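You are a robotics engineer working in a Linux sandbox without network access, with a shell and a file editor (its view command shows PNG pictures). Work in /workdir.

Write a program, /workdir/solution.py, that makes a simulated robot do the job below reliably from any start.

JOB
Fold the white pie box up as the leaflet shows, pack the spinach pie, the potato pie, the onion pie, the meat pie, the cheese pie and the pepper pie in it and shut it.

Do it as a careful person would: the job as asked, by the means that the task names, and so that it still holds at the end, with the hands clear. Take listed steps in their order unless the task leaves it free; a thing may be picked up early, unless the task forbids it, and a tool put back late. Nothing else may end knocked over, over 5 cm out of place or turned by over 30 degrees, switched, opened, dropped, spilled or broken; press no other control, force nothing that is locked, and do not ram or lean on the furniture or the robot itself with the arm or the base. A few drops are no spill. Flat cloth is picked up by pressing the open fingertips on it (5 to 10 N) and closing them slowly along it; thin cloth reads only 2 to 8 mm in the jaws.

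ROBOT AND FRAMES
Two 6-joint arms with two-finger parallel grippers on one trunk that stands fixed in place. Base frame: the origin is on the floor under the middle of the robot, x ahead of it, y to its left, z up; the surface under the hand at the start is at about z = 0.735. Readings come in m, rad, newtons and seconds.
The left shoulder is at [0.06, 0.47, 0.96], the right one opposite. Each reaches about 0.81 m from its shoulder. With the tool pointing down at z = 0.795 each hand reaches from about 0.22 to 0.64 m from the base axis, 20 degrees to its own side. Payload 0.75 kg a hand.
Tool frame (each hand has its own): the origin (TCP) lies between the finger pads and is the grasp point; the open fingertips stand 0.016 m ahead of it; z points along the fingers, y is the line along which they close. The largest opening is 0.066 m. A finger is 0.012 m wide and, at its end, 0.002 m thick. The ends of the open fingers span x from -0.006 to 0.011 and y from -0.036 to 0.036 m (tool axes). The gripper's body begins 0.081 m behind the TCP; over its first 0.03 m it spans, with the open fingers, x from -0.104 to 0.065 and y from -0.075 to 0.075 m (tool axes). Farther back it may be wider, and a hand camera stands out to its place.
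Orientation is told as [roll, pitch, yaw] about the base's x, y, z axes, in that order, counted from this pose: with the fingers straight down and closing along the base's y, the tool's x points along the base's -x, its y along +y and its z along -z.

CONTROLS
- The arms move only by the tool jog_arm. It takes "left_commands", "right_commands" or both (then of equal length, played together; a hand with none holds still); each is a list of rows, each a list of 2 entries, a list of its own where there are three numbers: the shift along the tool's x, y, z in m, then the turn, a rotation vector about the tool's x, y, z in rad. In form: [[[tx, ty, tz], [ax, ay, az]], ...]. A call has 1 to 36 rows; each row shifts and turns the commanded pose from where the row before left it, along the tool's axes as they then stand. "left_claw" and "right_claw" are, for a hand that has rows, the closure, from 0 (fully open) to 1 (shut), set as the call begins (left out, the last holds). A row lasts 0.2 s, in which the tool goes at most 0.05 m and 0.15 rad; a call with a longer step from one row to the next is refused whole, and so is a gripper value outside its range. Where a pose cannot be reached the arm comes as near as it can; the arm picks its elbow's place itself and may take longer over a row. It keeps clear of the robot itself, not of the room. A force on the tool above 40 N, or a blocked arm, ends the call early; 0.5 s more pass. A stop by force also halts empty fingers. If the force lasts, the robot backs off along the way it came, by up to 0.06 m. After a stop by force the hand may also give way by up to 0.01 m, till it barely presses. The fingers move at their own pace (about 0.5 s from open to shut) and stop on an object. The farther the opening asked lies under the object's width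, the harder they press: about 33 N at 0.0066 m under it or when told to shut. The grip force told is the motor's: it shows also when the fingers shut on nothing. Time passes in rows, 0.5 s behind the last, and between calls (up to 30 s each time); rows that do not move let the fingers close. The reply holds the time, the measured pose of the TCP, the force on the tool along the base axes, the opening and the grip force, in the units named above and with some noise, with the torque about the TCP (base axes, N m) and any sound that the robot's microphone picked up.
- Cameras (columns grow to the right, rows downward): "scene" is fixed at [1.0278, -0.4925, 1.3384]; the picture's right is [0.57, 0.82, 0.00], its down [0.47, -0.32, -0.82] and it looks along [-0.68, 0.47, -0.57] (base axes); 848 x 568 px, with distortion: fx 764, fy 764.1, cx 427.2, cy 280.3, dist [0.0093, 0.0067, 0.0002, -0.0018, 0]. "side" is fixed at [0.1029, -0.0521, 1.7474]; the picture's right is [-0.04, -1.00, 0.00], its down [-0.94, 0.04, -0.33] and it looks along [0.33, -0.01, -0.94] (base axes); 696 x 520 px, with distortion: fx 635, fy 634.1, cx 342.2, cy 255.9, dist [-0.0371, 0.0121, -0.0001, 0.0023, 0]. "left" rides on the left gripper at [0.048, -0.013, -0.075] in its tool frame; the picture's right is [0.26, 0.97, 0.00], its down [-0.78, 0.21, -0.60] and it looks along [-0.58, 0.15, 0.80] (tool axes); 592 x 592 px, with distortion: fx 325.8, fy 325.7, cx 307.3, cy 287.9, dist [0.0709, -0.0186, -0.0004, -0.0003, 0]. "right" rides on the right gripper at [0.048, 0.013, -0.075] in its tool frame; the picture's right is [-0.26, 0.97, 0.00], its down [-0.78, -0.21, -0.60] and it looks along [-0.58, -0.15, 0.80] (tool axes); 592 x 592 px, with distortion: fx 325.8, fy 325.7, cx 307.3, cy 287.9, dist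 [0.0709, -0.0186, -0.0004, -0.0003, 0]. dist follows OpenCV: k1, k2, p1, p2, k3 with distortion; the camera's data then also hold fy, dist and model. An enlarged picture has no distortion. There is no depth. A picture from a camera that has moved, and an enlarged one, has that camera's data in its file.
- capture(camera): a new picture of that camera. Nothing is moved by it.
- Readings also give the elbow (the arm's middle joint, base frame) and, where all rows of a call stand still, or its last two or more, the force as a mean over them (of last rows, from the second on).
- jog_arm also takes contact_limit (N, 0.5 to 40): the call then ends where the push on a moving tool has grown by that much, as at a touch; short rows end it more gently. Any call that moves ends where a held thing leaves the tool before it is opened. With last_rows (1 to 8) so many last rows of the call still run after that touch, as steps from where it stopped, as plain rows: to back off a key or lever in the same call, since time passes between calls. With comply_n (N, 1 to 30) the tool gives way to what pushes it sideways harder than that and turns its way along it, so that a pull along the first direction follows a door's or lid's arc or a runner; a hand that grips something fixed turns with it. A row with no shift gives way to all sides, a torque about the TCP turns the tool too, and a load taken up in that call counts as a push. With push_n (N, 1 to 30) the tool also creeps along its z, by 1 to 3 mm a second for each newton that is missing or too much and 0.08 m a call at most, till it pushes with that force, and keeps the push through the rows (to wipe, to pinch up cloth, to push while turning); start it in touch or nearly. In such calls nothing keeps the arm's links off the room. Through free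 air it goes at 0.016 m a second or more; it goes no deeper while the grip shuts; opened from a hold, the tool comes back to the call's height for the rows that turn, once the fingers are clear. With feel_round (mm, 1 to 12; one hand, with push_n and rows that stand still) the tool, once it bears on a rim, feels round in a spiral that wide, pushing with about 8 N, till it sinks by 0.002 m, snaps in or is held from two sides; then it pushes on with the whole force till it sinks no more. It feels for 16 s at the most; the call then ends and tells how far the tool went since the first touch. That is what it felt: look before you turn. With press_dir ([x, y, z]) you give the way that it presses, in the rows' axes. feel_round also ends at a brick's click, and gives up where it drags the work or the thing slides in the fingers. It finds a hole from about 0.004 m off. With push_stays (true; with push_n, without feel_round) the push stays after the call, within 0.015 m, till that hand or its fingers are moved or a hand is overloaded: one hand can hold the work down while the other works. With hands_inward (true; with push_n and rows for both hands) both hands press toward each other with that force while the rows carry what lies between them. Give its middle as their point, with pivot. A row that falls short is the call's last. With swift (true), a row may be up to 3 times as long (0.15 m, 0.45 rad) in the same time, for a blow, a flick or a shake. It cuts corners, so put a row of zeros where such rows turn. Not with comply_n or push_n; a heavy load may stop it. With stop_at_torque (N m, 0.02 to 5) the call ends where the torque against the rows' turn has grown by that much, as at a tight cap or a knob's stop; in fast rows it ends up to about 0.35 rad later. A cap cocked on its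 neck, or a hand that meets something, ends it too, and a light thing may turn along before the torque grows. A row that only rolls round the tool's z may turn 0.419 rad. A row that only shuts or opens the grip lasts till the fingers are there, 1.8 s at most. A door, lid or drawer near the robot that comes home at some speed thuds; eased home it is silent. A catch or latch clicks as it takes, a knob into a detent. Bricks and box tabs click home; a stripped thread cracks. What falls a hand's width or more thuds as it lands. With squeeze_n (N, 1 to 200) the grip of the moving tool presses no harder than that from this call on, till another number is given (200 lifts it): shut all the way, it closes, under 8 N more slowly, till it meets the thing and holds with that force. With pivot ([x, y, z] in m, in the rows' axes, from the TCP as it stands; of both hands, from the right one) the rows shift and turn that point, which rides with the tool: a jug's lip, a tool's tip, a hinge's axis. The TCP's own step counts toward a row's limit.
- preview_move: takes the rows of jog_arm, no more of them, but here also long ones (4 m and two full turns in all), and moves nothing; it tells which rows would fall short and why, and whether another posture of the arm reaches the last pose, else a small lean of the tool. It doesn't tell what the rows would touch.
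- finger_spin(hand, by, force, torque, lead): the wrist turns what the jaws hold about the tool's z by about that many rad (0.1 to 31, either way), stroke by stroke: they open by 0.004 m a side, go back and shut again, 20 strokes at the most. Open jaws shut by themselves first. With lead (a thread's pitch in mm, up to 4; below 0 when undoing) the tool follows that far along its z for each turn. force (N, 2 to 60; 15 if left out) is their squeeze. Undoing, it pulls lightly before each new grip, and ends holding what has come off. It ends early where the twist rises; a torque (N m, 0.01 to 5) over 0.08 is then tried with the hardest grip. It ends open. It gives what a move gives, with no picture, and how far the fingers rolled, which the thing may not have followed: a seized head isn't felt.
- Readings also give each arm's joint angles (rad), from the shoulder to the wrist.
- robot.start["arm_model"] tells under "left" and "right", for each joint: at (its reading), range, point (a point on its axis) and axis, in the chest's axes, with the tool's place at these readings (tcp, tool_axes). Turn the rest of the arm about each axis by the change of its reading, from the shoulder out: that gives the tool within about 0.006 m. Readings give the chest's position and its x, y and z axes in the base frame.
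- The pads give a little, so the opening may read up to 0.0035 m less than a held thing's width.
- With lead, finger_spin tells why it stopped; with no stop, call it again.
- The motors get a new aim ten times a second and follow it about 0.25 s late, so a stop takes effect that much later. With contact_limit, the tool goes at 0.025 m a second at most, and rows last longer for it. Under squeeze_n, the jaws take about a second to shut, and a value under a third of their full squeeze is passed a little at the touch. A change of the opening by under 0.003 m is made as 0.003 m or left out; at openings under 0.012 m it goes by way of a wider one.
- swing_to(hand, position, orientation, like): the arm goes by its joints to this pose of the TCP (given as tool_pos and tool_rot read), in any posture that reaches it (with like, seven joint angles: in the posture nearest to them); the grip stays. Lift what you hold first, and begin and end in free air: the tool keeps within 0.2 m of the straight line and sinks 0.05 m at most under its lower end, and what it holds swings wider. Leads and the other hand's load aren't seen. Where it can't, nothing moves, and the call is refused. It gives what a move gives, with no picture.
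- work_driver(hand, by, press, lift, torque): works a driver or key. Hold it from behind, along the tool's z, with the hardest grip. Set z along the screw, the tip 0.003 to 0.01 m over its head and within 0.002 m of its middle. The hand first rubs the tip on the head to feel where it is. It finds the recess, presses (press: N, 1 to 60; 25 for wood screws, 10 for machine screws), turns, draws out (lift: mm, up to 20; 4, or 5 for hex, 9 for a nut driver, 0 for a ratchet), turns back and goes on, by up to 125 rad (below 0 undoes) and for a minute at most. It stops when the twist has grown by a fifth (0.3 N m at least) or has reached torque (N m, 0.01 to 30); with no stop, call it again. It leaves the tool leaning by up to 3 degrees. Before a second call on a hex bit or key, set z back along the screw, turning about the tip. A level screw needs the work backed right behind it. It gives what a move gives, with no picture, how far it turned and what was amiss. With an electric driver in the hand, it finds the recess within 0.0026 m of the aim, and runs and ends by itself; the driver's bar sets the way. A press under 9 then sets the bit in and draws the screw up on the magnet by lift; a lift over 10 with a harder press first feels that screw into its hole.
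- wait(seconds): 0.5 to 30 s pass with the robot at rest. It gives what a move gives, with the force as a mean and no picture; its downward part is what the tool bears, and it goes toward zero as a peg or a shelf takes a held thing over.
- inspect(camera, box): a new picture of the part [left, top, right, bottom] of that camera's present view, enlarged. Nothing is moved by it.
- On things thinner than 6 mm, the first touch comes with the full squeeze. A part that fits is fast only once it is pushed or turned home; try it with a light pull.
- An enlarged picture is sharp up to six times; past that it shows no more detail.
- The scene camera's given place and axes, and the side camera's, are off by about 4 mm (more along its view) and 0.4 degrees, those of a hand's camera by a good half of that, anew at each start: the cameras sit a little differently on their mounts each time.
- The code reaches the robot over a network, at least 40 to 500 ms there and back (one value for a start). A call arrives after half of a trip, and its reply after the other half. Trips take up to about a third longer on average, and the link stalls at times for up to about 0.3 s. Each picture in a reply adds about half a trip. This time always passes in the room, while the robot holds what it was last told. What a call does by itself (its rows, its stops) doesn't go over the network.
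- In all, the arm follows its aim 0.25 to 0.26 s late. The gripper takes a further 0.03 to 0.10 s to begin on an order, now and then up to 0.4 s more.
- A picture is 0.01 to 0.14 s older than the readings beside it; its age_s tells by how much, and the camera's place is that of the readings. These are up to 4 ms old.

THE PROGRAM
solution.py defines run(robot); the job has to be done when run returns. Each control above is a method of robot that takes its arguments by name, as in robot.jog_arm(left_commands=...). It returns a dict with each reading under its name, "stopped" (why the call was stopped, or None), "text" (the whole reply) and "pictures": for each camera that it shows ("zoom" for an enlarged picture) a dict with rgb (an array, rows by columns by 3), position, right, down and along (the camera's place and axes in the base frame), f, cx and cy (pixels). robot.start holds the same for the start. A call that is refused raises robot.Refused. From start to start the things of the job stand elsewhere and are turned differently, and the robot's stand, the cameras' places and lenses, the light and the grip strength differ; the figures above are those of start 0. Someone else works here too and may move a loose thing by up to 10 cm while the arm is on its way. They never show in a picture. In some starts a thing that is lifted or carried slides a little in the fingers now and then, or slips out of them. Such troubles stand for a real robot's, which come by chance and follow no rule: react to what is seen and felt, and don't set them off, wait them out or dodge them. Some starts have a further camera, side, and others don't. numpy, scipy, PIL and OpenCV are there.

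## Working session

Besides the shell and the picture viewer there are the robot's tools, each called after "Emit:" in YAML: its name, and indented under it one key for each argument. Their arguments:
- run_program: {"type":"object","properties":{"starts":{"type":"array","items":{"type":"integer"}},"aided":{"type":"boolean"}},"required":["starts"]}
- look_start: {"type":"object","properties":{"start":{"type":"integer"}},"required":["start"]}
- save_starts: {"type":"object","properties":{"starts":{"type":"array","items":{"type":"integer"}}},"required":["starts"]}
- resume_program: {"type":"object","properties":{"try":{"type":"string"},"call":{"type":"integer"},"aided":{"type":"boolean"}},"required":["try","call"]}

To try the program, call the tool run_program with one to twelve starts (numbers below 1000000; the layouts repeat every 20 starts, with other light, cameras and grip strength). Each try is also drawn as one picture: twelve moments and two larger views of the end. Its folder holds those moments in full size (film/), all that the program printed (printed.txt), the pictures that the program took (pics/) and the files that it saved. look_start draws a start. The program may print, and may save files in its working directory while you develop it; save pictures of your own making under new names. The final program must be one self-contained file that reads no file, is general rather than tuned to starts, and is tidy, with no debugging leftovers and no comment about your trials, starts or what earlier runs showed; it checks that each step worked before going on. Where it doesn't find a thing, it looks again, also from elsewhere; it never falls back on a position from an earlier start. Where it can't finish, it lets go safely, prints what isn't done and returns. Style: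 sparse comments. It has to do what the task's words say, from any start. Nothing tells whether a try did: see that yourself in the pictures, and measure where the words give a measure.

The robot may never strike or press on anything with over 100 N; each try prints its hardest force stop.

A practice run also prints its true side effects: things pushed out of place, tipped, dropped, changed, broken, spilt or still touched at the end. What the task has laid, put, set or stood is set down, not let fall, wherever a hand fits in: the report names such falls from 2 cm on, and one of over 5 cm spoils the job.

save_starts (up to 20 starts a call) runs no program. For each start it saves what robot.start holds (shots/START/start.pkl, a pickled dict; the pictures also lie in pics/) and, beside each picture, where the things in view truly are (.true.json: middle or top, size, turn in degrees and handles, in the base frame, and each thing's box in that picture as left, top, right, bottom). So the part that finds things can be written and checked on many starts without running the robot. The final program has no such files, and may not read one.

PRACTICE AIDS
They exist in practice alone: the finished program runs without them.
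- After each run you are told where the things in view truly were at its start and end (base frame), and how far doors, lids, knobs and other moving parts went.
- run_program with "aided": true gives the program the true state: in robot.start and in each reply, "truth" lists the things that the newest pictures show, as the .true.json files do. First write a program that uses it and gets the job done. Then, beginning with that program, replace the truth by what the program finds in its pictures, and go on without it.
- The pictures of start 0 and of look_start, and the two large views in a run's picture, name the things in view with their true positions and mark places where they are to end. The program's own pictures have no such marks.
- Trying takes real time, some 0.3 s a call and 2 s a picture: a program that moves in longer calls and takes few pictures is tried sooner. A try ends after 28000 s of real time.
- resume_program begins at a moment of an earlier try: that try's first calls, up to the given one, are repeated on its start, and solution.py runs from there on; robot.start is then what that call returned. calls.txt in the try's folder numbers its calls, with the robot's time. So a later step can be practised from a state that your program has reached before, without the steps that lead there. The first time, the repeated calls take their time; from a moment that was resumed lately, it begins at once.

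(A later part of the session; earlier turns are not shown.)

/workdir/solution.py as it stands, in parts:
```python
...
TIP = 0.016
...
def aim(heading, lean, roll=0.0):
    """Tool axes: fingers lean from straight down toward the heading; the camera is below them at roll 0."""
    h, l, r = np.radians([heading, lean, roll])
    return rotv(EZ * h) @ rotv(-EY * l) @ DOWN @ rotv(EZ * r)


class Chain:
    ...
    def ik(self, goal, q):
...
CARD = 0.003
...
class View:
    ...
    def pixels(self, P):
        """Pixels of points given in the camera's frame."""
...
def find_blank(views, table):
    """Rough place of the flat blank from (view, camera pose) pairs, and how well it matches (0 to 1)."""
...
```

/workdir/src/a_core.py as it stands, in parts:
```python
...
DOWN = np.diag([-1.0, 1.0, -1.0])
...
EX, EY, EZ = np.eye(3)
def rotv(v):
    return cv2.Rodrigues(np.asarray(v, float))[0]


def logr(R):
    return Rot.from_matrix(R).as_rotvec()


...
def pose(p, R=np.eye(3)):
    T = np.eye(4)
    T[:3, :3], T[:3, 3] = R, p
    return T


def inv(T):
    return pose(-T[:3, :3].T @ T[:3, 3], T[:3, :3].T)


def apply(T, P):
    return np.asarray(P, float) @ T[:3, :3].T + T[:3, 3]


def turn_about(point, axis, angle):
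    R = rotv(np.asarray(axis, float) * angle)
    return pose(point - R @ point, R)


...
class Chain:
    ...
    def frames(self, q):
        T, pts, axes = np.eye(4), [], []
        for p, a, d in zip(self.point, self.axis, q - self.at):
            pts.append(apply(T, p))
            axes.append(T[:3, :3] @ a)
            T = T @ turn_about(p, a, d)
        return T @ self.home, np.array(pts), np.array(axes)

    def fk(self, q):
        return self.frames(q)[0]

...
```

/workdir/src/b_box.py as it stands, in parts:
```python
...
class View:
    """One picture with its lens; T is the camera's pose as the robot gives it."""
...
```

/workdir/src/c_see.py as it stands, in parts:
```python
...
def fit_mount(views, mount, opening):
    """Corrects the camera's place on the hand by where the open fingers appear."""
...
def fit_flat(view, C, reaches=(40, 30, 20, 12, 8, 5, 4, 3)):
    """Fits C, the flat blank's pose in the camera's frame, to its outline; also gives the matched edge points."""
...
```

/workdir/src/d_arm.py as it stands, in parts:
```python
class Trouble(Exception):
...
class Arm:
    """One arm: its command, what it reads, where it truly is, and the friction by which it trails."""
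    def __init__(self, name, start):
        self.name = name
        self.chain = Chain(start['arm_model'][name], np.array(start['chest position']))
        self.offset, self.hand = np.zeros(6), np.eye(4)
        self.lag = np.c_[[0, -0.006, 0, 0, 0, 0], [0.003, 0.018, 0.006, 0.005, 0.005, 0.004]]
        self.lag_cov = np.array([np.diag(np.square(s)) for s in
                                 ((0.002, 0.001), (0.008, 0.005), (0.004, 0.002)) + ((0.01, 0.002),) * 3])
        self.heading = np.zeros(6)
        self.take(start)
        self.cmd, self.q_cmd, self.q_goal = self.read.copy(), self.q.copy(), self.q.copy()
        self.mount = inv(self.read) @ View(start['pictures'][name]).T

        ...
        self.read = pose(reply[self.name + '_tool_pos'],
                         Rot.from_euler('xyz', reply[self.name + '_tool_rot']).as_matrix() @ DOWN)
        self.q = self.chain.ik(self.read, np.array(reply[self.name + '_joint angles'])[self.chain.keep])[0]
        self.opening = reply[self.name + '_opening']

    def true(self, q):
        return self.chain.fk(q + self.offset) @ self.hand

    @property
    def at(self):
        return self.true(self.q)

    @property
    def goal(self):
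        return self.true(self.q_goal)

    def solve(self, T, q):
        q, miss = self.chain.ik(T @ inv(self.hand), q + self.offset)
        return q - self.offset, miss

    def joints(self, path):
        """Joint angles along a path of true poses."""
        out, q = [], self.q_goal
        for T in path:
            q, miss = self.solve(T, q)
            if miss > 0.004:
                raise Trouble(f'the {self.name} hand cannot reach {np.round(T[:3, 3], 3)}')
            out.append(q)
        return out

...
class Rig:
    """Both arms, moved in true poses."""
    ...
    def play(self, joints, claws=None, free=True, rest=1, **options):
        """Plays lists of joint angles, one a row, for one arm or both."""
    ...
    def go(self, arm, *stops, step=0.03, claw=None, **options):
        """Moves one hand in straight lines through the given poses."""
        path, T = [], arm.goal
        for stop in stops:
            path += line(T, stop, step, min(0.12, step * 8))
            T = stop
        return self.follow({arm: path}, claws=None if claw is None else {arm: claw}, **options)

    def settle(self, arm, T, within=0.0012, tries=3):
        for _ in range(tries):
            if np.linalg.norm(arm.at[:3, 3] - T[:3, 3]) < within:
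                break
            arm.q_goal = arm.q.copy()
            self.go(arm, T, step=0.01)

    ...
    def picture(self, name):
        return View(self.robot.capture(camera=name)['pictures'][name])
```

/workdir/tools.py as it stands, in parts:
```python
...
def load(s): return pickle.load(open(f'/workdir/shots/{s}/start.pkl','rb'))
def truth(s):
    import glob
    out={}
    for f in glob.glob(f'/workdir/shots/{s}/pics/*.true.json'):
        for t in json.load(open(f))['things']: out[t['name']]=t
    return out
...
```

Emit:
run_program:
  starts: [9,0]

```text
start 9: the program ran to its end; ended at 134 s after 93 calls; force stops 0; side effects: none; picture: runs/005_start9/film.png
truly, at the start (base frame, m): white pie box middle [0.405, 0.06, 0.736], turned 19.0 degrees; spinach pie middle [0.469, -0.222, 0.75], turned -107.0 degrees; white pie box inside top [0.404, 0.062, 0.738], turned 19.0 degrees; potato pie middle [0.547, -0.238, 0.75], turned -98.0 degrees; onion pie middle [0.626, -0.253, 0.75], turned -89.0 degrees; meat pie middle [0.457, -0.302, 0.75], turned -107.0 degrees; cheese pie middle [0.535, -0.317, 0.75], turned -98.0 degrees; pepper pie middle [0.614, -0.332, 0.75], turned -89.0 degrees; white pie box left side middle [0.297, 0.023, 0.736], turned to 0.0 degrees (shut 90.0, open 0.0); pierced wind cover middle [0.432, -0.455, 0.77], turned -90.0 degrees; clay pipe bowl middle [0.412, -0.555, 0.772], turned -90.0 degrees; white pie box left front ear middle [0.336, -0.09, 0.736], turned to 0.0 degrees (shut 90.0, open 0.0); white pie box front wall middle [0.443, -0.052, 0.736], turned to -0.0 degrees (shut 90.0, open 0.0); brass shaft sleeve middle [0.332, -0.53, 0.775], turned -90.0 degrees; bowl grommet middle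 [0.337, -0.45, 0.755], turned -90.0 degrees; white pie box left back ear middle [0.26, 0.135, 0.736], turned to 0.0 degrees (shut 90.0, open 0.0)
truly, at the end (base frame, m): white pie box middle [0.405, 0.06, 0.736], turned 19.0 degrees; spinach pie middle [0.469, -0.222, 0.75], turned -107.0 degrees; white pie box inside top [0.404, 0.062, 0.738], turned 19.0 degrees; potato pie middle [0.547, -0.238, 0.75], turned -98.0 degrees; onion pie middle [0.626, -0.253, 0.75], turned -89.0 degrees; meat pie middle [0.457, -0.302, 0.75], turned -107.0 degrees; cheese pie middle [0.535, -0.317, 0.75], turned -98.0 degrees; pepper pie middle [0.614, -0.332, 0.75], turned -89.0 degrees; white pie box wall top middle [0.451, -0.076, 0.736], turned to 0.0 degrees (shut 90.0, open 0.0); white pie box inner wall middle [0.459, -0.099, 0.736], turned to 0.0 degrees (shut 90.0, open 0.0); white pie box front wall middle [0.443, -0.052, 0.736], turned to -0.0 degrees (shut 90.0, open 0.0); white pie box left front ear middle [0.336, -0.09, 0.736], turned to 0.0 degrees (shut 90.0, open 0.0); white pie box left side middle [0.297, 0.023, 0.736], turned to 0.0 degrees (shut 90.0, open 0.0); white pie box right front ear middle [0.55, -0.018, 0.736], turned to -0.0 degrees (shut 90.0, open 0.0); white pie box right side middle [0.512, 0.096, 0.736], turned to 0.0 degrees (shut 90.0, open 0.0); baking tray middle [0.543, -0.278, 0.739], turned -101.0 degrees
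truly, parts that move: white pie box left side turns from 90 (shut) to 0 (open) degrees: 0 at the start, 0 to 0 on the way, 0 at the end; white pie box left front ear turns from 90 (shut) to 0 (open) degrees: 0 at the start, 0 to 0 on the way, 0 at the end; white pie box front wall turns from 90 (shut) to 0 (open) degrees: -0 at the start, -0 to -0 on the way, -0 at the end; white pie box left back ear turns from 90 (shut) to 0 (open) degrees: 0 at the start, 0 to 0 on the way, 0 at the end; white pie box back wall turns from 90 (shut) to 0 (open) degrees: -0 at the start, -0 to -0 on the way, -0 at the end; white pie box wall top turns from 90 (shut) to 0 (open) degrees: 0 at the start, 0 to 0 on the way, 0 at the end; white pie box right back ear turns from 90 (shut) to 0 (open) degrees: 0 at the start, 0 to 0 on the way, 0 at the end; white pie box right side turns from 90 (shut) to 0 (open) degrees: 0 at the start, 0 to 0 on the way, 0 at the end
 0.86  1.01  0.33  0.82 -0.12] [[1, -9, 3, -9, -2, 4], [2, 20, 7, 1, 6, 3]]
left [-1.   0.7 -0.5] [-0.7 -0.3  0.7] [0.8  0.72 1.21 0.05 0.77 1.81] [[0, -7, 0, -10, -1, 6], [2, 20, 8, 1, 6, 3]]
left [ 0.8 -1.2 -1.3] [ 0.6 -0.1 -1. ] [0.96 0.78 1.09 0.15 0.85 2.63] [[0, -13, 8, -5, -4, 2], [2, 20, 8, 3, 5, 3]]
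left [0.7 2.  2.2] [ 0.3  0.3 -0.5] [0.96 0.65 1.29 0.01 1.38 1.83] [[0, -7, 2, -3, -3, 3], [2, 20, 8, 3, 6, 3]]
left [ 1.6 -1.5  4. ] [-0.1  0.4 -1. ] [ 1.05  0.36  1.83 -0.43  0.88  1.49] [[0, -1, -6, -1, 2, 2], [2, 20, 8, 2, 7, 3]]
left [ 1.3 -0.8 -1. ] [ 0.  -0.9  1.4] [ 0.7   0.42  1.74  0.52  1.04 -1.85] [[2, -3, -4, -6, 2, 10], [2, 19, 7, 3, 5, 4]]
left [ 0.5 -0.8 -1.1] [ 0.3 -1.   0.2] [ 0.73  0.5   1.55  0.17  1.   -2.15] [[1, -5, -2, -6, 3, 9], [2, 19, 7, 3, 5, 3]]
left [ 0.5  0.6 -0.9] [ 0.5  0.6 -0.9] [ 0.78  0.5   1.39 -0.    1.25 -0.26] [[2, -6, -2, -5, 2, 9], [2, 18, 7, 3, 5, 3]]
left [ 1.  -0.9  0.2] [-0.4  0.1 -0.5] [ 0.78  0.55  1.45  0.    1.14 -0.26] [[2, -6, -2, -8, 5, 8], [2, 18, 7, 3, 5, 2]]
right [ 0.5 -2.1 -7.1] [-0.4 -0.3 -1.9] [1.05 0.72 0.9  0.   1.52 1.05] [[-3, -22, 0, 13, -3, -3], [3, 23, 8, 2, 4, 2]]
right [ 1.5 -1.   2.8] [ 0.3 -1.  -0.1] [ 0.88  0.46  1.54  0.09  0.99 -0.56] [[-2, -18, -3, 15, 0, -3], [3, 23, 9, 1, 4, 3]]
right [ 1.3 -0.7  0.5] [ 0.  -0.7  0. ] [ 0.82  0.75  1.19  0.37  0.91 -0.94] [[1, -18, -3, 13, 0, -2], [3, 23, 9, 1, 3, 3]]
right [ 0.3 -1.4 -0.7] [-0.   0.4 -0.6] [ 0.79  0.97  0.8   0.27  0.91 -0.03] [[2, -22, 7, 13, -7, -2], [3, 24, 9, 1, 5, 3]]
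right [-2.5 -0.6 -2.9] [ 0.2 -0.5  0. ] [0.84 0.81 1.04 0.01 0.86 1.88] [[0, -21, 0, 14, -5, -4], [3, 23, 9, 1, 6, 3]]
right [-0.7 -1.2 -1.7] [2.4 0.6 2.4] [0.98 0.89 0.88 0.12 0.94 2.68] [[2, -22, -2, 15, -5, -3], [3, 23, 7, 2, 5, 3]]
right [-1.   2.7  2.2] [0.2 1.1 0.7] [0.99 0.73 1.12 0.02 1.45 1.86] [[-2, -21, -3, 16, -1, -5], [3, 22, 7, 2, 5, 3]]
right [1.  0.1 2.8] [ 0.2 -1.   0.5] [ 1.08  0.43  1.71 -0.41  0.94  1.49] [[-1, -18, -4, 16, -1, -6], [3, 22, 7, 1, 4, 3]]
right [1.  0.8 1.1] [0.6 0.4 0.3] [ 0.76  0.48  1.65  0.51  1.05 -1.78] [[-1, -16, -4, 14, 3, -5], [3, 22, 7, 2, 5, 2]]
right [-0.8  1.1 -0. ] [0.8 0.4 0.1] [ 0.77  0.56  1.44  0.17  1.04 -2.1 ] [[-1, -17, -3, 14, 4, -4], [2, 22, 7, 2, 5, 2]]
right [-1.3 -1.6 -0.8] [0.7 0.5 0.5] [ 0.83  0.58  1.26 -0.    1.3  -0.22] [[-2, -16, -4, 14, 2, -6], [2, 22, 7, 1, 4, 2]]
right [ 0.1 -0.5  1. ] [ 0.1 -0.5  1. ] [ 0.83  0.62  1.33  0.    1.2  -0.22] [[-2, -15, -6, 14, 3, -5], [2, 22, 7, 1, 4, 2]]

start 0: the program ran to its end; ended at 140 s after 99 calls; force stops 0; side effects: none; picture: runs/005_start0/film.png
truly, at the start (base frame, m): white pie box middle [0.386, 0.025, 0.736], turned -16.0 degrees; spinach pie middle [0.39, -0.237, 0.75], turned -92.0 degrees; white pie box inside top [0.387, 0.027, 0.738], turned -16.0 degrees; potato pie middle [0.469, -0.232, 0.75], turned -83.0 degrees; onion pie middle [0.549, -0.227, 0.75], turned -74.0 degrees; meat pie middle [0.398, -0.317, 0.75], turned -92.0 degrees; cheese pie middle [0.478, -0.312, 0.75], turned -83.0 degrees; pepper pie middle [0.558, -0.306, 0.75], turned -74.0 degrees; pierced wind cover middle [0.432, -0.455, 0.77], turned -90.0 degrees; bowl grommet middle [0.337, -0.45, 0.755], turned -90.0 degrees; brass shaft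 sleeve middle [0.332, -0.53, 0.775], turned -90.0 degrees; clay pipe bowl middle [0.412, -0.555, 0.772], turned -90.0 degrees; white pie box front wall middle [0.355, -0.089, 0.736], turned to -0.0 degrees (shut 90.0, open 0.0); white pie box left side middle [0.277, 0.056, 0.736], turned to 0.0 degrees (shut 90.0, open 0.0); baking tray middle [0.476, -0.272, 0.739], turned -86.0 degrees; white pie box wall top middle [0.348, -0.113, 0.736], turned to 0.0 degrees (shut 90.0, open 0.0)
truly, at the end (base frame, m): white pie box middle [0.386, 0.025, 0.736], turned -16.0 degrees; spinach pie middle [0.39, -0.237, 0.75], turned -92.0 degrees; white pie box inside top [0.387, 0.027, 0.738], turned -16.0 degrees; potato pie middle [0.469, -0.232, 0.75], turned -83.0 degrees; onion pie middle [0.549, -0.227, 0.75], turned -74.0 degrees; meat pie middle [0.398, -0.317, 0.75], turned -92.0 degrees; cheese pie middle [0.478, -0.312, 0.75], turned -83.0 degrees; pepper pie middle [0.558, -0.306, 0.75], turned -74.0 degrees; white pie box front wall middle [0.355, -0.089, 0.736], turned to -0.0 degrees (shut 90.0, open 0.0); white pie box wall top middle [0.348, -0.113, 0.736], turned to 0.0 degrees (shut 90.0, open 0.0); white pie box right front ear middle [0.463, -0.121, 0.736], turned to 0.0 degrees (shut 90.0, open 0.0); white pie box inner wall middle [0.341, -0.136, 0.736], turned to 0.0 degrees (shut 90.0, open 0.0); white pie box right side middle [0.495, -0.005, 0.736], turned to 0.0 degrees (shut 90.0, open 0.0); white pie box left front ear middle [0.245, -0.06, 0.736], turned to 0.0 degrees (shut 90.0, open 0.0); baking tray middle [0.476, -0.272, 0.739], turned -86.0 degrees; white pie box left side middle [0.277, 0.056, 0.736], turned to 0.0 degrees (shut 90.0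, open 0.0)
truly, parts that move: white pie box front wall turns from 90 (shut) to 0 (open) degrees: -0 at the start, -0 to -0 on the way, -0 at the end; white pie box left side turns from 90 (shut) to 0 (open) degrees: 0 at the start, 0 to 0 on the way, 0 at the end; white pie box wall top turns from 90 (shut) to 0 (open) degrees: 0 at the start, 0 to 0 on the way, 0 at the end; white pie box left front ear turns from 90 (shut) to 0 (open) degrees: 0 at the start, 0 to 0 on the way, 0 at the end; white pie box left back ear turns from 90 (shut) to 0 (open) degrees: 0 at the start, 0 to 0 on the way, 0 at the end; white pie box back wall turns from 90 (shut) to 0 (open) degrees: -0 at the start, -0 to -0 on the way, -0 at the end; white pie box right back ear turns from 90 (shut) to 0 (open) degrees: 0 at the start, 0 to 0 on the way, 0 at the end; white pie box lid turns from 90 (shut) to 0 (open) degrees: 0 at the start, 0 to 0 on the way, 0 at the end
3 -0.11] [[1, -2, -10, -7, 0, 4], [3, 20, 6, 3, 4, 2]]
left [-1.  -2.4 -3.1] [-0.6  0.7 -1. ] [0.8  0.72 1.2  0.05 0.79 1.82] [[0, -9, -3, -8, -2, 3], [2, 22, 7, 3, 4, 1]]
left [ 0.6 -0.3  2.5] [-0.1 -0.4  0.7] [0.96 0.78 1.1  0.15 0.84 2.63] [[-1, -7, -1, -5, -1, 2], [2, 22, 6, 3, 4, 1]]
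left [0.5 0.4 1.6] [-0.6  0.1  0.9] [0.96 0.64 1.29 0.01 1.38 1.83] [[-2, -4, -4, -3, 1, -1], [2, 22, 6, 3, 4, 2]]
left [ 2.9 -0.8  4.2] [-0.4  0.5 -1.1] [ 1.05  0.36  1.83 -0.43  0.88  1.49] [[2, 0, -3, -2, 2, 1], [3, 21, 7, 2, 4, 2]]
left [-1.7 -0.7 -1.2] [ 0.5 -1.   0.2] [ 0.7   0.42  1.74  0.52  1.03 -1.85] [[1, -2, 0, -6, -1, 6], [3, 22, 7, 2, 3, 1]]
left [ 0.4  0.5 -2.3] [-1.  -0.2 -0.2] [ 0.73  0.5   1.56  0.18  1.   -2.16] [[-1, -3, 1, -5, 0, 4], [4, 21, 7, 3, 3, 1]]
left [ 0.9  2.6 -2.4] [-0.5  0.6  0.8] [ 0.78  0.5   1.39  0.    1.25 -0.26] [[1, 0, -5, -7, 2, 3], [4, 21, 8, 3, 3, 2]]
left [ 0.  -0.  -0.7] [ 0.  -0.  -0.7] [ 0.78  0.55  1.45  0.    1.14 -0.27] [[2, 0, -6, -8, 4, 4], [4, 21, 7, 3, 3, 2]]
right [ 1.1 -2.2 -5.2] [-0.2  0.7 -2.8] [1.05 0.73 0.9  0.   1.52 1.05] [[-4, -20, 8, 14, -4, -3], [3, 22, 9, 2, 5, 3]]
right [ 0.7 -0.3  2.6] [-1.2 -0.   4.2] [ 0.88  0.46  1.53  0.1   1.   -0.56] [[-4, -16, 7, 18, -8, -9], [3, 20, 10, 2, 5, 5]]
right [ 4.4 -1.6 -0.2] [-0.1  0.3 -0.4] [ 0.82  0.75  1.19  0.38  0.91 -0.94] [[-1, -19, 10, 18, -8, -8], [3, 20, 8, 2, 4, 4]]
right [ 0.6 -0.1 -1.1] [0.6 1.6 1.1] [ 0.79  0.97  0.8   0.28  0.91 -0.04] [[0, -29, 18, 17, -14, -6], [2, 20, 6, 2, 3, 3]]
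right [-2.4 -1.7 -1. ] [-0.5 -0.4  1.2] [0.84 0.8  1.05 0.02 0.85 1.87] [[0, -20, 3, 14, -7, -2], [2, 22, 8, 2, 4, 4]]
right [ 0.2  0.1 -2.2] [-0.2 -0.1 -1.3] [0.99 0.89 0.89 0.12 0.94 2.68] [[-2, -28, 12, 17, -9, -9], [3, 23, 9, 3, 4, 4]]
right [-2.8  0.6  2. ] [-0.5 -0.3 -0.2] [0.99 0.74 1.13 0.02 1.45 1.86] [[-4, -23, 3, 14, -3, -7], [2, 23, 9, 4, 5, 4]]
right [ 1.5 -2.5  4.1] [ 0.  -0.7  0.6] [ 1.08  0.42  1.71 -0.41  0.94  1.49] [[-2, -16, -1, 14, -2, -6], [3, 22, 9, 3, 5, 4]]
right [ 1.1 -0.2  0.7] [-0.   0.5  0.7] [ 0.76  0.48  1.65  0.51  1.05 -1.78] [[-1, -16, 1, 16, 1, -6], [3, 22, 8, 3, 5, 4]]
right [-0.3  0.4  0. ] [-0.3  0.4  0. ] [ 0.77  0.56  1.45  0.17  1.04 -2.1 ] [[-1, -15, 0, 16, 2, -6], [3, 22, 8, 3, 4, 4]]
right [-0.8  0.7 -0.1] [-0.8  0.7 -0.1] [ 0.83  0.58  1.26  0.    1.31 -0.22] [[-2, -17, 2, 15, -1, -5], [3, 22, 8, 3, 4, 4]]
right [-2.6 -1.5  1.5] [-0.2 -0.4 -0.6] [ 0.83  0.62  1.32 -0.    1.2  -0.22] [[-2, -14, -2, 16, -2, -5], [3, 22, 6, 3, 4, 4]]
```

```bash
cd /workdir; cat > t_cal.py <<'EOF'
import sys,pickle,os; sys.path.insert(0,'/workdir')
exec(''.join(open(f'src/{f}.py').read() for f in ('a_core','b_box','c_see','d_arm')))
import tools
np.set_printoptions(suppress=True,precision=1,linewidth=200)
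def mk(d):
    v=View.__new__(View); v.__dict__=d; return v
for s in (9,0):
    log=pickle.load(open(f'runs/005_start{s}/log.pkl','rb')); d=tools.load(s); b=tools.truth(s)['white pie box']
    B=pose(b['centre'][:2]+[0.7365],rotv(EZ*np.radians(b['yaw'])))
    for h in ('left','right'):
        arm=Arm(h,d); ch=arm.chain; L=[l for l in log if l[0]==h]; V=[mk(l[4]) for l in L]
        X0=inv(L[0][2])@V[0].T; X=fit_mount(V,X0,0.066); D=[]
        for l,v in zip(L,V):
            C,(P,_,_),g=fit_flat(v,inv(v.T)@B,(50,40,30,20,12,8,5,4,3))
            if g>.9 and len(P)>60: D.append((l[1],l[2],B@inv(C)@inv(X),l[3]))
        print(s,h,len(D),'mount',(X[:3,3]-X0[:3,3])*1000)
        if s==9:
          for q,M,Mt,_ in D: E=inv(M)@Mt; print('   ',q*10,(Mt[:3,3]-M[:3,3])*1000,np.degrees(logr(Mt[:3,:3]@M[:3,:3].T)),'| tool',E[:3,3]*1000,np.degrees(logr(E[:3,:3])))
        for name,w in (('dq',[1e-3]*6+[0]*12+[0]*6),('dq+tool',[1e-3]*6+[1e-3]*6+[0]*6+[0]*6),('dq+tool+base',[1e-3]*6+[1e-3]*6+[1e-3]*6+[0]*6),('dq+grav',[1e-3]*6+[0]*12+[1e-3]*6)):
            w=np.array(w)
            def res(y):
                x=y[:24]*w; o=[]
                for q,M,Mt,_ in D:
                    T,pts,ax=ch.frames(q); com=apply(T,[0,0,-.11]); g=np.einsum('ij,ij->i',ax,np.cross(com-pts,-EZ))*5
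                    P=pose([y[24]/1000,y[25]/1000,0],turn_about(B[:3,3],EZ,y[26]/1000)[:3,:3]*0+np.eye(3))@turn_about(B[:3,3],EZ,y[26]/1000)@pose(x[12:15],rotv(x[15:18]))@ch.fk(q+x[:6]+g*x[18:24])@pose(x[6:9],rotv(x[9:12]))
                    o.append(np.r_[(Mt[:3,3]-P[:3,3])*1000,logr(Mt[:3,:3]@P[:3,:3].T)*200])
                return np.r_[np.ravel(o),y[:24]/60,y[24:26]/.4,y[26]/5]
            r=least_squares(res,np.zeros(27)); f=r.fun[:-27].reshape(-1,6)
            print(' ',name,'rms %.2f %.2f'%(f[:,:3].std(),f[:,3:].std()),r.x[np.r_[w>0,[True]*3]])
EOF
python3 t_cal.py
```

```text
9 left 12 mount [ 3.7  1.1 -0.9]
    [10.2  6.1 11.1  0.  14.3 10.1] [-1.5  4.6  5.4] [-3.   6.3  5.4] | tool [ 1.5  4.6 -5.4] [ 3.   6.3 -5.4]
    [ 8.4  4.  16.4  1.1  9.5 -6.2] [0.6 1.7 4.8] [-3.9  5.3  7.3] | tool [ 0.8  0.9 -5. ] [ 4.5 -2.9 -8.3]
    [  7.8   6.7  13.3   4.    8.6 -10.1] [ 7.1  3.9 10.2] [-4.5  5.8  6.5] | tool [ -0.8   7.1 -10.8] [ 2.6 -4.4 -8.4]
    [ 7.5  8.6 10.1  3.3  8.2 -1.2] [8.2 8.5 8.6] [-5.   6.4  5.6] | tool [ -5.2   9.2 -10.1] [ 4.6 -0.3 -8.7]
    [ 8.   7.2 12.1  0.5  7.7 18.1] [6.2 9.4 3.7] [-4.7  6.3  6.5] | tool [-10.6  -2.4  -4.8] [-1.9  4.  -9.2]
    [ 9.6  7.8 10.9  1.5  8.5 26.3] [6.7 7.1 6.3] [-3.7  6.9  5.9] | tool [-2.9 -8.4 -7.5] [-4.3  1.9 -8.7]
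    [ 9.6  6.5 12.9  0.1 13.8 18.3] [-2.9  2.3  5.2] [-3.   5.5  6.8] | tool [-0.1  4.5 -4.5] [-2.5  6.9 -5.6]
    [10.5  3.6 18.3 -4.3  8.8 14.9] [-0.9 10.7 -1.7] [-3.1  5.1  8.7] | tool [-0.4 10.7  1.9] [-0.9  5.6 -8.9]
    [  7.    4.2  17.4   5.2  10.4 -18.5] [ 6.4 -3.4 12.2] [-4.3  5.1  7.4] | tool [ -3.9   7.1 -11.6] [-2.1 -6.5 -7.1]
    [  7.3   5.   15.5   1.7  10.  -21.5] [1.1 1.6 6.4] [-4.6  5.1  7.3] | tool [ 1.1 -0.1 -6.6] [-3.2 -5.1 -8. ]
    [ 7.8  5.  13.9 -0.  12.5 -2.6] [-2.1  2.4  3.7] [-4.3  5.   6.6] | tool [ 3.2 -0.6 -3.7] [ 6.6 -1.2 -6.6]
    [ 7.8  5.5 14.5  0.  11.4 -2.6] [-1.   2.2  3.7] [-4.1  5.   7.1] | tool [ 2.4  0.3 -3.7] [ 6.3 -1.1 -7.1]
  dq rms 0.64 0.54 [-47.1  -7.6   2.7 123.1  18.5  34.9  -0.1   0.2  -6.3]
  dq+tool rms 0.61 0.48 [-47.4  -9.2   3.2 123.3  19.4  17.6  -0.3   0.    0.8  -1.6  -0.7 -17.6  -0.1   0.3  -6.7]
  dq+tool+base rms 0.29 0.34 [-21.9   1.7 -11.7 112.5  25.2  19.8  -0.4  -0.    1.   -3.6   0.3 -19.8   4.5  -7.2   4.5 -10.6   4.9  19.4   0.   -0.    0.2]
  dq+grav rms 0.59 0.52 [-47.2  -7.   -5.6 122.7  17.   34.3   0.   -0.6   7.  -18.6   6.5   0.1  -0.    0.2  -6.1]
9 right 11 mount [-3.5 -0.7  2.5]
    [10.5  7.2  9.   0.  15.2 10.5] [ 0.3  2.3 -1.8] [-0.3 -1.6 -4.5] | tool [-0.3  2.3  1.8] [ 0.3 -1.6  4.5]
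    [ 8.8  4.6 15.4  0.9  9.9 -5.6] [ 1.4  1.2 -0.3] [-0.  -0.1 -4.1] | tool [-1.3 -1.2  0.6] [0.8 0.  4. ]
    [ 7.9  9.7  8.   2.7  9.1 -0.3] [-0.5  2.2 -0.5] [ 0.3  1.5 -4. ] | tool [-0.6  1.8  1.4] [ 0.7 -0.2  4.2]
    [ 8.4  8.1 10.4  0.1  8.6 18.8] [-1.   2.6 -0.9] [ 0.7  0.  -3.9] | tool [2.6 0.  1.4] [-0.9 -1.   3.8]
    [ 9.8  8.9  8.8  1.2  9.4 26.8] [-0.6  1.9 -1.6] [ 0.2  0.8 -4. ] | tool [ 0.9 -1.1  2.1] [-1.  -0.3  4. ]
    [ 9.9  7.3 11.2  0.2 14.5 18.6] [-0.3  0.9 -2.4] [-1.  -2.7 -4. ] | tool [0.9 0.8 2.3] [-1.3 -1.8  4.4]
    [10.8  4.3 17.1 -4.1  9.4 14.9] [0.5 3.9 0.1] [ 1.2 -1.5 -3.7] | tool [ 0.1  4.  -0.1] [-0.1 -1.3  3.9]
    [  7.6   4.8  16.5   5.1  10.5 -17.8] [ 0.6 -0.1 -2.5] [-1.8  0.9 -3.8] | tool [ 1.5 -0.4  2. ] [-0.1  0.8  4.3]
    [  7.7   5.6  14.4   1.7  10.4 -21. ] [ 1.   0.8 -0.9] [-0.6 -0.  -4.1] | tool [ 0.8 -0.9  1. ] [-0.3  0.9  4.1]
    [ 8.3  5.8 12.6 -0.  13.  -2.2] [ 2.2  0.9 -0.8] [-0.1 -1.  -4.2] | tool [-1.9 -1.4  0.8] [ 0.9 -0.4  4.2]
    [ 8.3  6.2 13.3  0.  12.  -2.2] [ 1.6  0.9 -0.7] [-0.2 -1.  -4.1] | tool [-1.6 -0.9  0.7] [ 1.  -0.3  4.1]
  dq rms 0.55 0.88 [  8.4   3.6  -2.6 -22.4  -7.5  90.1  -0.1  -0.1   0.2]
  dq+tool rms 0.54 0.62 [  8.3   4.4  -3.4 -22.3  -6.6  44.8   0.2  -0.2  -0.3  -2.6  -4.7  44.8  -0.   -0.   -0.2]
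  dq+tool+base rms 0.48 0.55 [  2.1  23.2  -5.1 -16.7 -10.5  44.2   0.3  -0.1   0.6  -3.1  -4.   44.2   9.    4.9   5.7   6.7 -12.7   6.7   0.    0.    0. ]
  dq+grav rms 0.58 0.82 [  8.2   0.2   9.8 -22.8  -7.8  89.5  -0.    1.4  -9.  -20.5  12.5   0.1  -0.1  -0.1  -0.2]
0 left 10 mount [-1.3  2.5  1.1]
  dq rms 0.91 0.74 [ -0.4 -22.1  38.1  48.9 -67.2  61.7  -0.3   0.4   0.4]
  dq+tool rms 0.86 0.47 [ -0.4 -22.2  38.9  50.3 -68.3  30.   -0.2   0.6  -0.1  -4.8  -1.2 -30.   -0.3   0.4   1.3]
  dq+tool+base rms 0.32 0.17 [ -0.8  -4.2  -4.4  46.3 -47.7  29.3  -0.2   0.3   0.7  -5.4   0.2 -29.3  -9.7   3.9  -1.   -0.3   4.7   5.6  -0.    0.    0. ]
  dq+grav rms 0.82 0.75 [ -0.5 -16.9   6.8  49.4 -67.8  61.3   0.   -2.5  23.2   2.3 -17.4   0.   -0.2   0.3   0.3]
0 right 10 mount [-4.8 -2.8  2.6]
  dq rms 0.62 0.87 [-19.6  -7.8   5.1  52.2  10.   -2.4  -0.   -0.   -1.6]
  dq+tool rms 0.60 0.68 [-19.7  -7.7   6.1  53.1   9.1  -0.7  -0.1   0.3  -0.3   1.9  -4.4  -0.8  -0.   -0.   -0.1]
  dq+tool+base rms 0.60 0.58 [ -7.9 -24.1   1.8  47.8  13.3  -0.2  -0.2   0.3  -0.5   2.5  -5.2  -0.2  -9.2  -7.8  -4.8  -9.2  14.6 -12.6  -0.   -0.   -0.1]
  dq+grav rms 0.61 0.84 [-19.6 -14.6   5.8  52.1   9.   -2.2  -0.    2.4   0.4  -6.6   3.2  -0.   -0.    0.   -1.3]
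```

```bash
cd /workdir
cat > t_n.py <<'EOF'
import sys,pickle,os; sys.path.insert(0,'/workdir')
exec(''.join(open(f'src/{f}.py').read() for f in ('a_core','b_box','c_see','d_arm')))
import tools
np.set_printoptions(suppress=True,precision=2,linewidth=200)
log=pickle.load(open('runs/003_start13/log.pkl','rb')); d=tools.load(13)
for h in ('left','right'):
    ch=Arm(h,d).chain; A=[];Bq=[];Cc=[]
    for hh,cmd,r,p in log:
        if hh!=h: continue
        M=pose(r[h+'_tool_pos'], Rot.from_euler('xyz',r[h+'_tool_rot']).as_matrix()@DOWN); F=ch.fk(np.array(r[h+'_joint angles'])[ch.keep]); T=View(p).T
        for L,X in ((A,inv(M)@T),(Bq,inv(F)@T),(Cc,inv(F)@M)): L.append(X)
    for n,L in (('read-cam',A),('fk-cam',Bq),('fk-read',Cc)):
        E=np.array([np.r_[X[:3,3],logr(L[0][:3,:3].T@X[:3,:3])] for X in L])*1000; print(h,n,E.mean(0)[:3],E.std(0))
    print(Arm(h,d).mount[:3,3]*1000)
EOF
python3 t_n.py
```

```text
left read-cam [ 48.07 -11.98 -75.26] [0.75 0.53 0.35 1.26 0.66 0.85]
left fk-cam [ 47.94 -11.87 -75.09] [0.89 0.49 0.34 0.61 0.61 1.11]
left fk-read [-0.12  0.11  0.18] [0.31 0.19 0.13 0.71 0.83 1.22]
[ 47.82 -11.51 -74.61]
right read-cam [ 47.23  13.35 -75.51] [0.92 0.62 0.3  1.19 1.08 0.71]
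right fk-cam [ 47.26  13.4  -75.41] [0.93 0.64 0.56 1.3  0.75 1.05]
right fk-read [0.04 0.01 0.1 ] [0.39 0.23 0.36 1.01 0.8  1.53]
[ 47.61  13.84 -76.1 ]
```

```bash
cd /workdir; python3 - <<'EOF'
s=open('src/d_arm.py').read()
s=s.replace("self.offset, self.hand = np.zeros(6), np.eye(4)","self.offset, self.base, self.hand = np.zeros(6), np.eye(4), np.eye(4)")
s=s.replace("return self.chain.fk(q + self.offset) @ self.hand","return self.base @ self.chain.fk(q + self.offset) @ self.hand")
s=s.replace("self.chain.ik(T @ inv(self.hand), q + self.offset)","self.chain.ik(inv(self.base) @ T @ inv(self.hand), q + self.offset)")
s=s.replace('''    def solve(self''','''    @property
    def camera(self):
        return self.at @ self.mount

    def set_errors(self, x):
        self.offset, self.base, self.hand = x[:6], pose(x[6:9], rotv(x[9:12])), pose(x[12:15], rotv(x[15:18]))

    def solve(self''')
open('src/d_arm.py','w').write(s)
EOF
cat > src/e_cal.py <<'EOF'


TABLE = 0.735
ERROR_SPREAD = np.array([0.03, 0.03, 0.03, 0.07, 0.07, 0.07] + [0.006] * 3 + [0.008] * 3 + [0.0004] * 3 + [0.004] * 3)


def flat_pose(x, y, yaw):
    return pose([x, y, TABLE + CARD / 2], rotv(EZ * yaw))


def yaw_of(T):
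    return np.arctan2(T[1, 0], T[0, 0])


class Survey:
    """Finds the arms' errors, and the blank's place, from the hands' pictures of the flat blank."""

    def __init__(self, arms):
        self.arms = arms
        self.errors = {arm: np.zeros(len(ERROR_SPREAD)) for arm in arms}
        self.places, self.shots = [], []

    def moved(self, box):
        self.places.append(np.array([box[0, 3], box[1, 3], yaw_of(box)]))

    @property
    def box(self):
        return flat_pose(*self.places[-1])

    def add(self, arm, view, guess, reaches):
        """Takes a picture in if the outline fits it; gives the blank's pose in the camera's frame, or None."""
        C, (P, target, n), share = fit_flat(view, inv(arm.camera) @ guess, reaches)
        if share < 0.85 or len(P) < 80:
            return None

        def misfit(x):
            return ((view.pixels(apply(C @ pose(x[:3], rotv(x[3:])), P)) - target) * n).sum(1)
        J = np.array([misfit(1e-5 * e) - misfit(-1e-5 * e) for e in np.eye(6)]).T / 2e-5
        centre = apply(inv(C), np.zeros(3))
        A = np.block([[np.eye(3), np.cross(np.eye(3), centre).T * -1], [np.zeros((3, 3)), np.eye(3)]])
        cov = np.linalg.inv(J.T @ J + np.eye(6)) + A @ np.diag([0.0005] * 3 + [0.002] * 3) ** 2 @ A.T
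        self.shots.append((arm, arm.q.copy(), len(self.places) - 1, C, np.linalg.cholesky(np.linalg.inv(cov)).T))
        return C

    def solve(self):
        size = len(ERROR_SPREAD)

        def unpack(x):
            for i, arm in enumerate(self.arms):
                self.errors[arm] = x[i * size:(i + 1) * size] * ERROR_SPREAD
                arm.set_errors(self.errors[arm])
            return x[2 * size:].reshape(-1, 3)

        def misfit(x):
            places = unpack(x)
            out = [x[:2 * size], (places - self.places).ravel()]
            for arm, q, place, C, weight in self.shots:
                D = inv(arm.true(q) @ arm.mount @ C) @ flat_pose(*places[place])
                out.append(weight @ np.r_[D[:3, 3], logr(D[:3, :3])])
            return np.concatenate(out)
        x = np.r_[np.concatenate([self.errors[arm] / ERROR_SPREAD for arm in self.arms]), np.ravel(self.places)]
        fit = least_squares(misfit, x, loss='soft_l1', f_scale=2.5, x_scale='jac', max_nfev=15)
        self.places = list(unpack(fit.x))
        return np.sqrt(np.mean(fit.fun[len(x):] ** 2))
EOF
cat > src/x_dev.py <<'EOF'


import pickle, base64, json, time
from PIL import Image
LOG = open('log.txt', 'w')
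np.set_printoptions(suppress=True, precision=1, linewidth=200)


def log(*a):
    print(*a, file=LOG, flush=True)


class Counted:
    def __init__(self, robot, n=0):
        self.robot, self.n, self.start, self.Refused, self.truth = robot, n, robot.start, robot.Refused, {}

    def __getattr__(self, name):
        def call(**kw):
            r = getattr(self.robot, name)(**kw)
            self.n += 1
            for t in r.get('truth') or []:
                self.truth[t['name'].replace('white pie box', '').strip()] = dict(t, n=self.n)
            heard = [l for l in r['text'].splitlines() if any(w in l.lower() for w in ('sound', 'hear', 'click', 'thud', 'crack'))]
            if heard:
                log('#', self.n, heard)
            return r
        return call


def checkpoint(job, name):
    robot, job.rig.robot = job.rig.robot, None
    reply, job.rig.reply = job.rig.reply, None
    pickle.dump((robot.n, flatten(job)), open(f'ck_{name}.pkl', 'wb'))
    job.rig.robot, job.rig.reply = robot, reply
    log('CHECKPOINT', name, robot.n)


def flatten(job):
    import io

    class P(pickle.Pickler):
        def persistent_id(self, o):
            return o.__name__ if isinstance(o, type) and globals().get(o.__name__) is o and o.__name__ in OWN else None
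    f = io.BytesIO()
    P(f, 2).dump(job)
    return f.getvalue()


OWN = ('Job', 'Rig', 'Arm', 'Chain', 'View', 'Survey', 'Tracker')


def restore(robot, text):
    import io

    class U(pickle.Unpickler):
        def persistent_load(self, name):
            return globals()[name]
    n, blob = pickle.loads(base64.b64decode(text))
    job = U(io.BytesIO(blob)).load()
    job.rig.robot = Counted(robot, n)
    return job


def peek(job, tag, centre=(0, 0, 0), span=0.2, cam='side'):
    """Enlarged picture round a point of the box, and the true angles."""
    r = job.rig.robot
    v = job.fixed[cam]
    Q = apply(inv(v.T), apply(job.box, np.array(centre) / 1000))
    c, w = v.pixels(Q), v.f[0] * span / Q[2]
    box = [int(max(0, c[0] - w)), int(max(0, c[1] - w * .75)), int(min(v.size[0], c[0] + w)), int(min(v.size[1], c[1] + w * .75))]
    im = r.inspect(camera=cam, box=box)['pictures']['zoom']['rgb'].copy()
    now = {k: t['now'] for k, t in r.truth.items() if 'now' in t and t['n'] == r.n and abs(t['now']) > 0.4}
    b = r.truth.get('', {})
    cv2.putText(im, f'{r.n} {tag}', (5, 22), 0, 0.7, (0, 255, 0), 2)
    Image.fromarray(im).save(f'peek_{r.n:04d}.jpg', quality=88)
    log('@', r.n, tag, b.get('centre'), b.get('yaw'), b.get('tilt'), now)
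EOF
cat > src/f_job.py <<'EOF'


FINGER = np.array([0.0031, 0.0, TIP])
PARK = {'left': pose([0.33, 0.36, 0.98], aim(-40, 0)), 'right': pose([0.33, -0.33, 0.98], aim(40, 0))}


class Job:
    def __init__(self, robot):
        self.rig = Rig(robot)
        self.left, self.right = self.rig.arms
        self.fixed = {name: View(p) for name, p in robot.start['pictures'].items() if name in ('scene', 'side')}
        self.survey = Survey(self.rig.arms)
        self.box = None

    def calibrate(self):
        rig, survey = self.rig, self.survey
        views = [View(p) for p in rig.robot.start['pictures'].values()]
        self.box, score = find_blank([(v, v.T) for v in views], TABLE)
        survey.moved(self.box)
        for arm, s, other in ((self.left, 1, self.right), (self.right, -1, self.left)):
            rig.go(other, PARK[other.name])
            seen = []
            x0, y0 = min(self.box[0, 3], 0.45), self.box[1, 3] if s > 0 else min(self.box[1, 3], 0.04)
            for x, y, z, heading, lean, roll in ((-0.08, 0.0, 0.97, -15, 0, 0), (-0.06, 0.07, 0.88, -10, 15, 0),
                                                 (-0.02, 0.02, 0.86, -50, 20, -100), (0.03, -0.03, 0.87, -70, 25, -160),
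                                                 (0.05, 0.0, 0.86, -70, 30, -30), (-0.02, 0.0, 0.86, -90, 25, 0),
                                                 (-0.06, 0.08, 0.87, -125, 20, 20)):
                rig.go(arm, pose([x0 + x, y0 + y * s, z], aim(heading * s, lean, roll * s)), rest=2)
                view = rig.picture(arm.name)
                seen.append(view)
                if len(seen) == 1:
                    arm.mount = fit_mount(seen, inv(arm.read) @ view.T, arm.opening)
                    guess = find_blank([(view, arm.camera)], TABLE)[0]
                else:
                    guess = survey.box
                if survey.add(arm, view, guess, (30, 20, 12, 8, 5, 4, 3)) is not None:
                    rms = survey.solve()
                    log(arm.name, len(survey.shots), round(rms, 2), survey.places[-1] * [1000, 1000, 57.3])
            arm.mount = fit_mount(seen, arm.mount, arm.opening)
            survey.solve()
            log(arm.name, survey.errors[arm] * 1000)
        self.box = survey.box

    def tip(self, u, v, z, R, point=FINGER):
        """The tool pose that puts a point of the fingers at (u, v) on the box and z over the table, in mm."""
        R = self.box[:3, :3] @ R
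        return pose(apply(self.box, [u / 1000, v / 1000, z / 1000 - CARD / 2]) - R @ point, R)

    def where(self, arm, point=FINGER):
        return (apply(inv(self.box), apply(arm.at, point)) + [0, 0, CARD / 2]) * 1000
EOF
cat > src/x_exp.py <<'EOF'
def run(robot):
    job=Job(Counted(robot)); job.calibrate()
    job.rig.go(job.right,PARK['right'])
    checkpoint(job,'cal')
EOF
cat > build.sh <<'EOF'
#!/bin/bash
# build.sh [checkpoint.pkl]
cd /workdir; cat src/[a-w]_*.py src/x_dev.py > solution.py
if [ -n "$1" ]; then echo "STATE='$(base64 -w0 $1)'" >> solution.py; python3 -c "import pickle;print('call',pickle.load(open('$1','rb'))[0])"; fi
cat ${2:-src/x_exp.py} >> solution.py; python3 -m py_compile solution.py
EOF
chmod +x build.sh; sed -i "s/self.fixed = {name: View(p)/self.fixed = {name: View(p)/" src/f_job.py
python3 - <<'EOF'
s=open('/workdir/src/x_dev.py').read()
s=s.replace("    pickle.dump((robot.n","    for v in job.fixed.values():\n        v.rgb = None\n    pickle.dump((robot.n")
open('/workdir/src/x_dev.py','w').write(s)
EOF
./build.sh
```

```text
(no output)
```

Emit:
run_program:
  starts: [13]
  aided: true

```text
start 13: the program crashed; ended at 29 s after 16 calls; force stops 0; side effects: none; picture: runs/006_start13/film.png
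truly, at the start (base frame, m): white pie box middle [0.437, 0.024, 0.736], turned -1.0 degrees; spinach pie middle [0.407, -0.229, 0.75], turned -99.0 degrees; white pie box inside top [0.437, 0.026, 0.738], turned -1.0 degrees; potato pie middle [0.487, -0.234, 0.75], turned -90.0 degrees; onion pie middle [0.567, -0.239, 0.75], turned -81.0 degrees; meat pie middle [0.406, -0.31, 0.75], turned -99.0 degrees; cheese pie middle [0.486, -0.314, 0.75], turned -90.0 degrees; pepper pie middle [0.566, -0.319, 0.75], turned -81.0 degrees; pierced wind cover middle [0.432, -0.455, 0.77], turned -90.0 degrees; baking tray middle [0.488, -0.274, 0.739], turned -93.0 degrees; bowl grommet middle [0.337, -0.45, 0.755], turned -90.0 degrees; brass shaft sleeve middle [0.332, -0.53, 0.775], turned -90.0 degrees; clay pipe bowl middle [0.412, -0.555, 0.772], turned -90.0 degrees; white pie box inner wall middle [0.433, -0.143, 0.736], turned to 0.0 degrees (shut 90.0, open 0.0); white pie box left side middle [0.323, 0.027, 0.736], turned to 0.0 degrees (shut 90.0, open 0.0); white pie box wall top middle [0.433, -0.119, 0.736], turned to 0.0 degrees (shut 90.0, open 0.0)
truly, at the end (base frame, m): white pie box middle [0.437, 0.024, 0.736], turned -1.0 degrees; spinach pie middle [0.407, -0.229, 0.75], turned -99.0 degrees; white pie box inside top [0.437, 0.026, 0.738], turned -1.0 degrees; potato pie middle [0.487, -0.234, 0.75], turned -90.0 degrees; onion pie middle [0.567, -0.239, 0.75], turned -81.0 degrees; meat pie middle [0.406, -0.31, 0.75], turned -99.0 degrees; cheese pie middle [0.486, -0.314, 0.75], turned -90.0 degrees; pepper pie middle [0.566, -0.319, 0.75], turned -81.0 degrees; bowl grommet middle [0.337, -0.45, 0.755], turned -90.0 degrees; white pie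 box left lid wing middle [0.338, 0.261, 0.736], turned to 0.0 degrees (shut 90.0, open 0.0); white pie box lid flap middle [0.444, 0.364, 0.736], turned to 0.0 degrees (shut 90.0, open 0.0); pierced wind cover middle [0.432, -0.455, 0.77], turned -90.0 degrees; brass shaft sleeve middle [0.332, -0.53, 0.775], turned -90.0 degrees; white pie box lid middle [0.442, 0.256, 0.736], turned to 0.0 degrees (shut 90.0, open 0.0); baking tray middle [0.488, -0.274, 0.739], turned -93.0 degrees; clay pipe bowl middle [0.412, -0.555, 0.772], turned -90.0 degrees
truly, parts that move: white pie box inner wall turns from 90 (shut) to 0 (open) degrees: 0 at the start, 0 to 0 on the way, 0 at the end; white pie box left side turns from 90 (shut) to 0 (open) degrees: 0 at the start, 0 to 0 on the way, 0 at the end; white pie box wall top turns from 90 (shut) to 0 (open) degrees: 0 at the start, 0 to 0 on the way, 0 at the end; white pie box left back ear turns from 90 (shut) to 0 (open) degrees: 0 at the start, 0 to 0 on the way, 0 at the end; white pie box left front ear turns from 90 (shut) to 0 (open) degrees: -0 at the start, -0 to -0 on the way, -0 at the end; white pie box front wall turns from 90 (shut) to 0 (open) degrees: -0 at the start, -0 to -0 on the way, -0 at the end; white pie box back wall turns from 90 (shut) to 0 (open) degrees: -0 at the start, -0 to -0 on the way, -0 at the end; white pie box left lid wing turns from 90 (shut) to 0 (open) degrees: 0 at the start, 0 to 0 on the way, 0 at the end
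Traceback (most recent call last):
  File "solution.py", line 682, in run
    job=Job(Counted(robot)); job.calibrate()
                             ~~~~~~~~~~~~~^^
  File "solution.py", line 580, in calibrate
    rig.go(arm, pose([x0 + x, y0 + y * s, z], aim(heading * s, lean, roll * s)), rest=2)
    ~~~~~~^^^^^^^^^^^^^^^^^^^^^^^^^^^^^^^^^^^^^^^^^^^^^^^^^^^^^^^^^^^^^^^^^^^^^^^^^^^^^^
  File "solution.py", line 475, in go
    return self.follow({arm: path}, claws=None if claw is None else {arm: claw}, **options)
           ~~~~~~~~~~~^^^^^^^^^^^^^^^^^^^^^^^^^^^^^^^^^^^^^^^^^^^^^^^^^^^^^^^^^^^^^^^^^^^^^
  File "solution.py", line 467, in follow
    return self.play({arm: arm.joints(path) for arm, path in paths.items()}, **options)
                           ~~~~~~~~~~^^^^^^
  File "solution.py", line 396, in joints
    raise Trouble(f'the {self.name} hand cannot reach {np.round(T[:3, 3], 3)}')
<run_path>.Trouble: the right hand cannot reach [0.4 0.  1. ]
```

```bash
cd /workdir; cat runs/006*/log.txt; ls runs/006*
```

```text
left 1 0.0 [435.7  27.4   1.3]
left 2 0.22 [437.7  20.5  -1.1]
left 3 0.31 [436.3  20.9  -1.2]
left 4 0.39 [436.4  21.   -1.3]
left 5 0.39 [435.7  22.4  -1.3]
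left 6 0.41 [435.8  23.8  -1.4]
left 7 0.43 [436.1  23.8  -1.5]
left [  0.    3.2  -2.8   2.6  -2.5 -47.5  -0.   -0.   -0.3  -0.   -0.7  -0.   -0.3   0.2   0.1   1.1   2.3   0.1]
calls.txt
film
film.png
log.txt
pics
printed.txt
solution.py
```

```bash
cd /workdir; python3 - <<'EOF'
s=open('src/d_arm.py').read()
s=s.replace('''    def joints(self, path):''','''    def posture(self, T):
        """Joint angles for a pose with the elbow up and the wrist bent down; None if there are none."""
        for roll in (0.0, 2.0, -2.0):
            q, miss = self.solve(T, np.array([0.7, 0.6, 1.4, 0.0, 1.0, roll]))
            if miss < 0.001 and q[4] > 0:
                return q
        return None

    def joints(self, path):''')
s=s.replace('''    def settle(self''','''    def swing(self, goals, claws=None, rest=1):
        """Moves hands to poses by their joints; for free air."""
        ends = {arm: arm.posture(T) for arm, T in goals.items()}
        for arm, q in ends.items():
            if q is None:
                raise Trouble(f'the {arm.name} hand cannot reach {np.round(goals[arm][:3, 3], 3)}')
        n = max(int(np.max(np.abs(q - arm.q_goal) / [0.06, 0.06, 0.08, 0.12, 0.12, 0.12])) + 1 for arm, q in ends.items())
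        return self.play({arm: list(np.linspace(arm.q_goal, q, n + 1)[1:]) for arm, q in ends.items()}, claws, rest=rest)

    def settle(self''')
open('src/d_arm.py','w').write(s)
s=open('src/f_job.py').read()
s=s.replace("rig.go(other, PARK[other.name])","rig.swing({other: PARK[other.name]})")
s=s.replace("min(self.box[1, 3], 0.04)","min(self.box[1, 3] - 0.04, 0.0)").replace("(-0.08, 0.0, 0.97, -15, 0, 0)","(-0.09, 0.02, 0.95, -15, 5, 0)")
s=s.replace("rig.go(arm, pose([x0 + x, y0 + y * s, z], aim(heading * s, lean, roll * s)), rest=2)","rig.swing({arm: pose([x0 + x, y0 + y * s, z], aim(heading * s, lean, roll * s))}, rest=2)")
open('src/f_job.py','w').write(s)
EOF
cat > src/x_exp.py <<'EOF'
def run(robot):
    job=Job(Counted(robot)); job.calibrate()
    job.rig.swing({job.right:PARK['right']})
    checkpoint(job,'cal')
EOF
./build.sh
```

```text
(no output)
```

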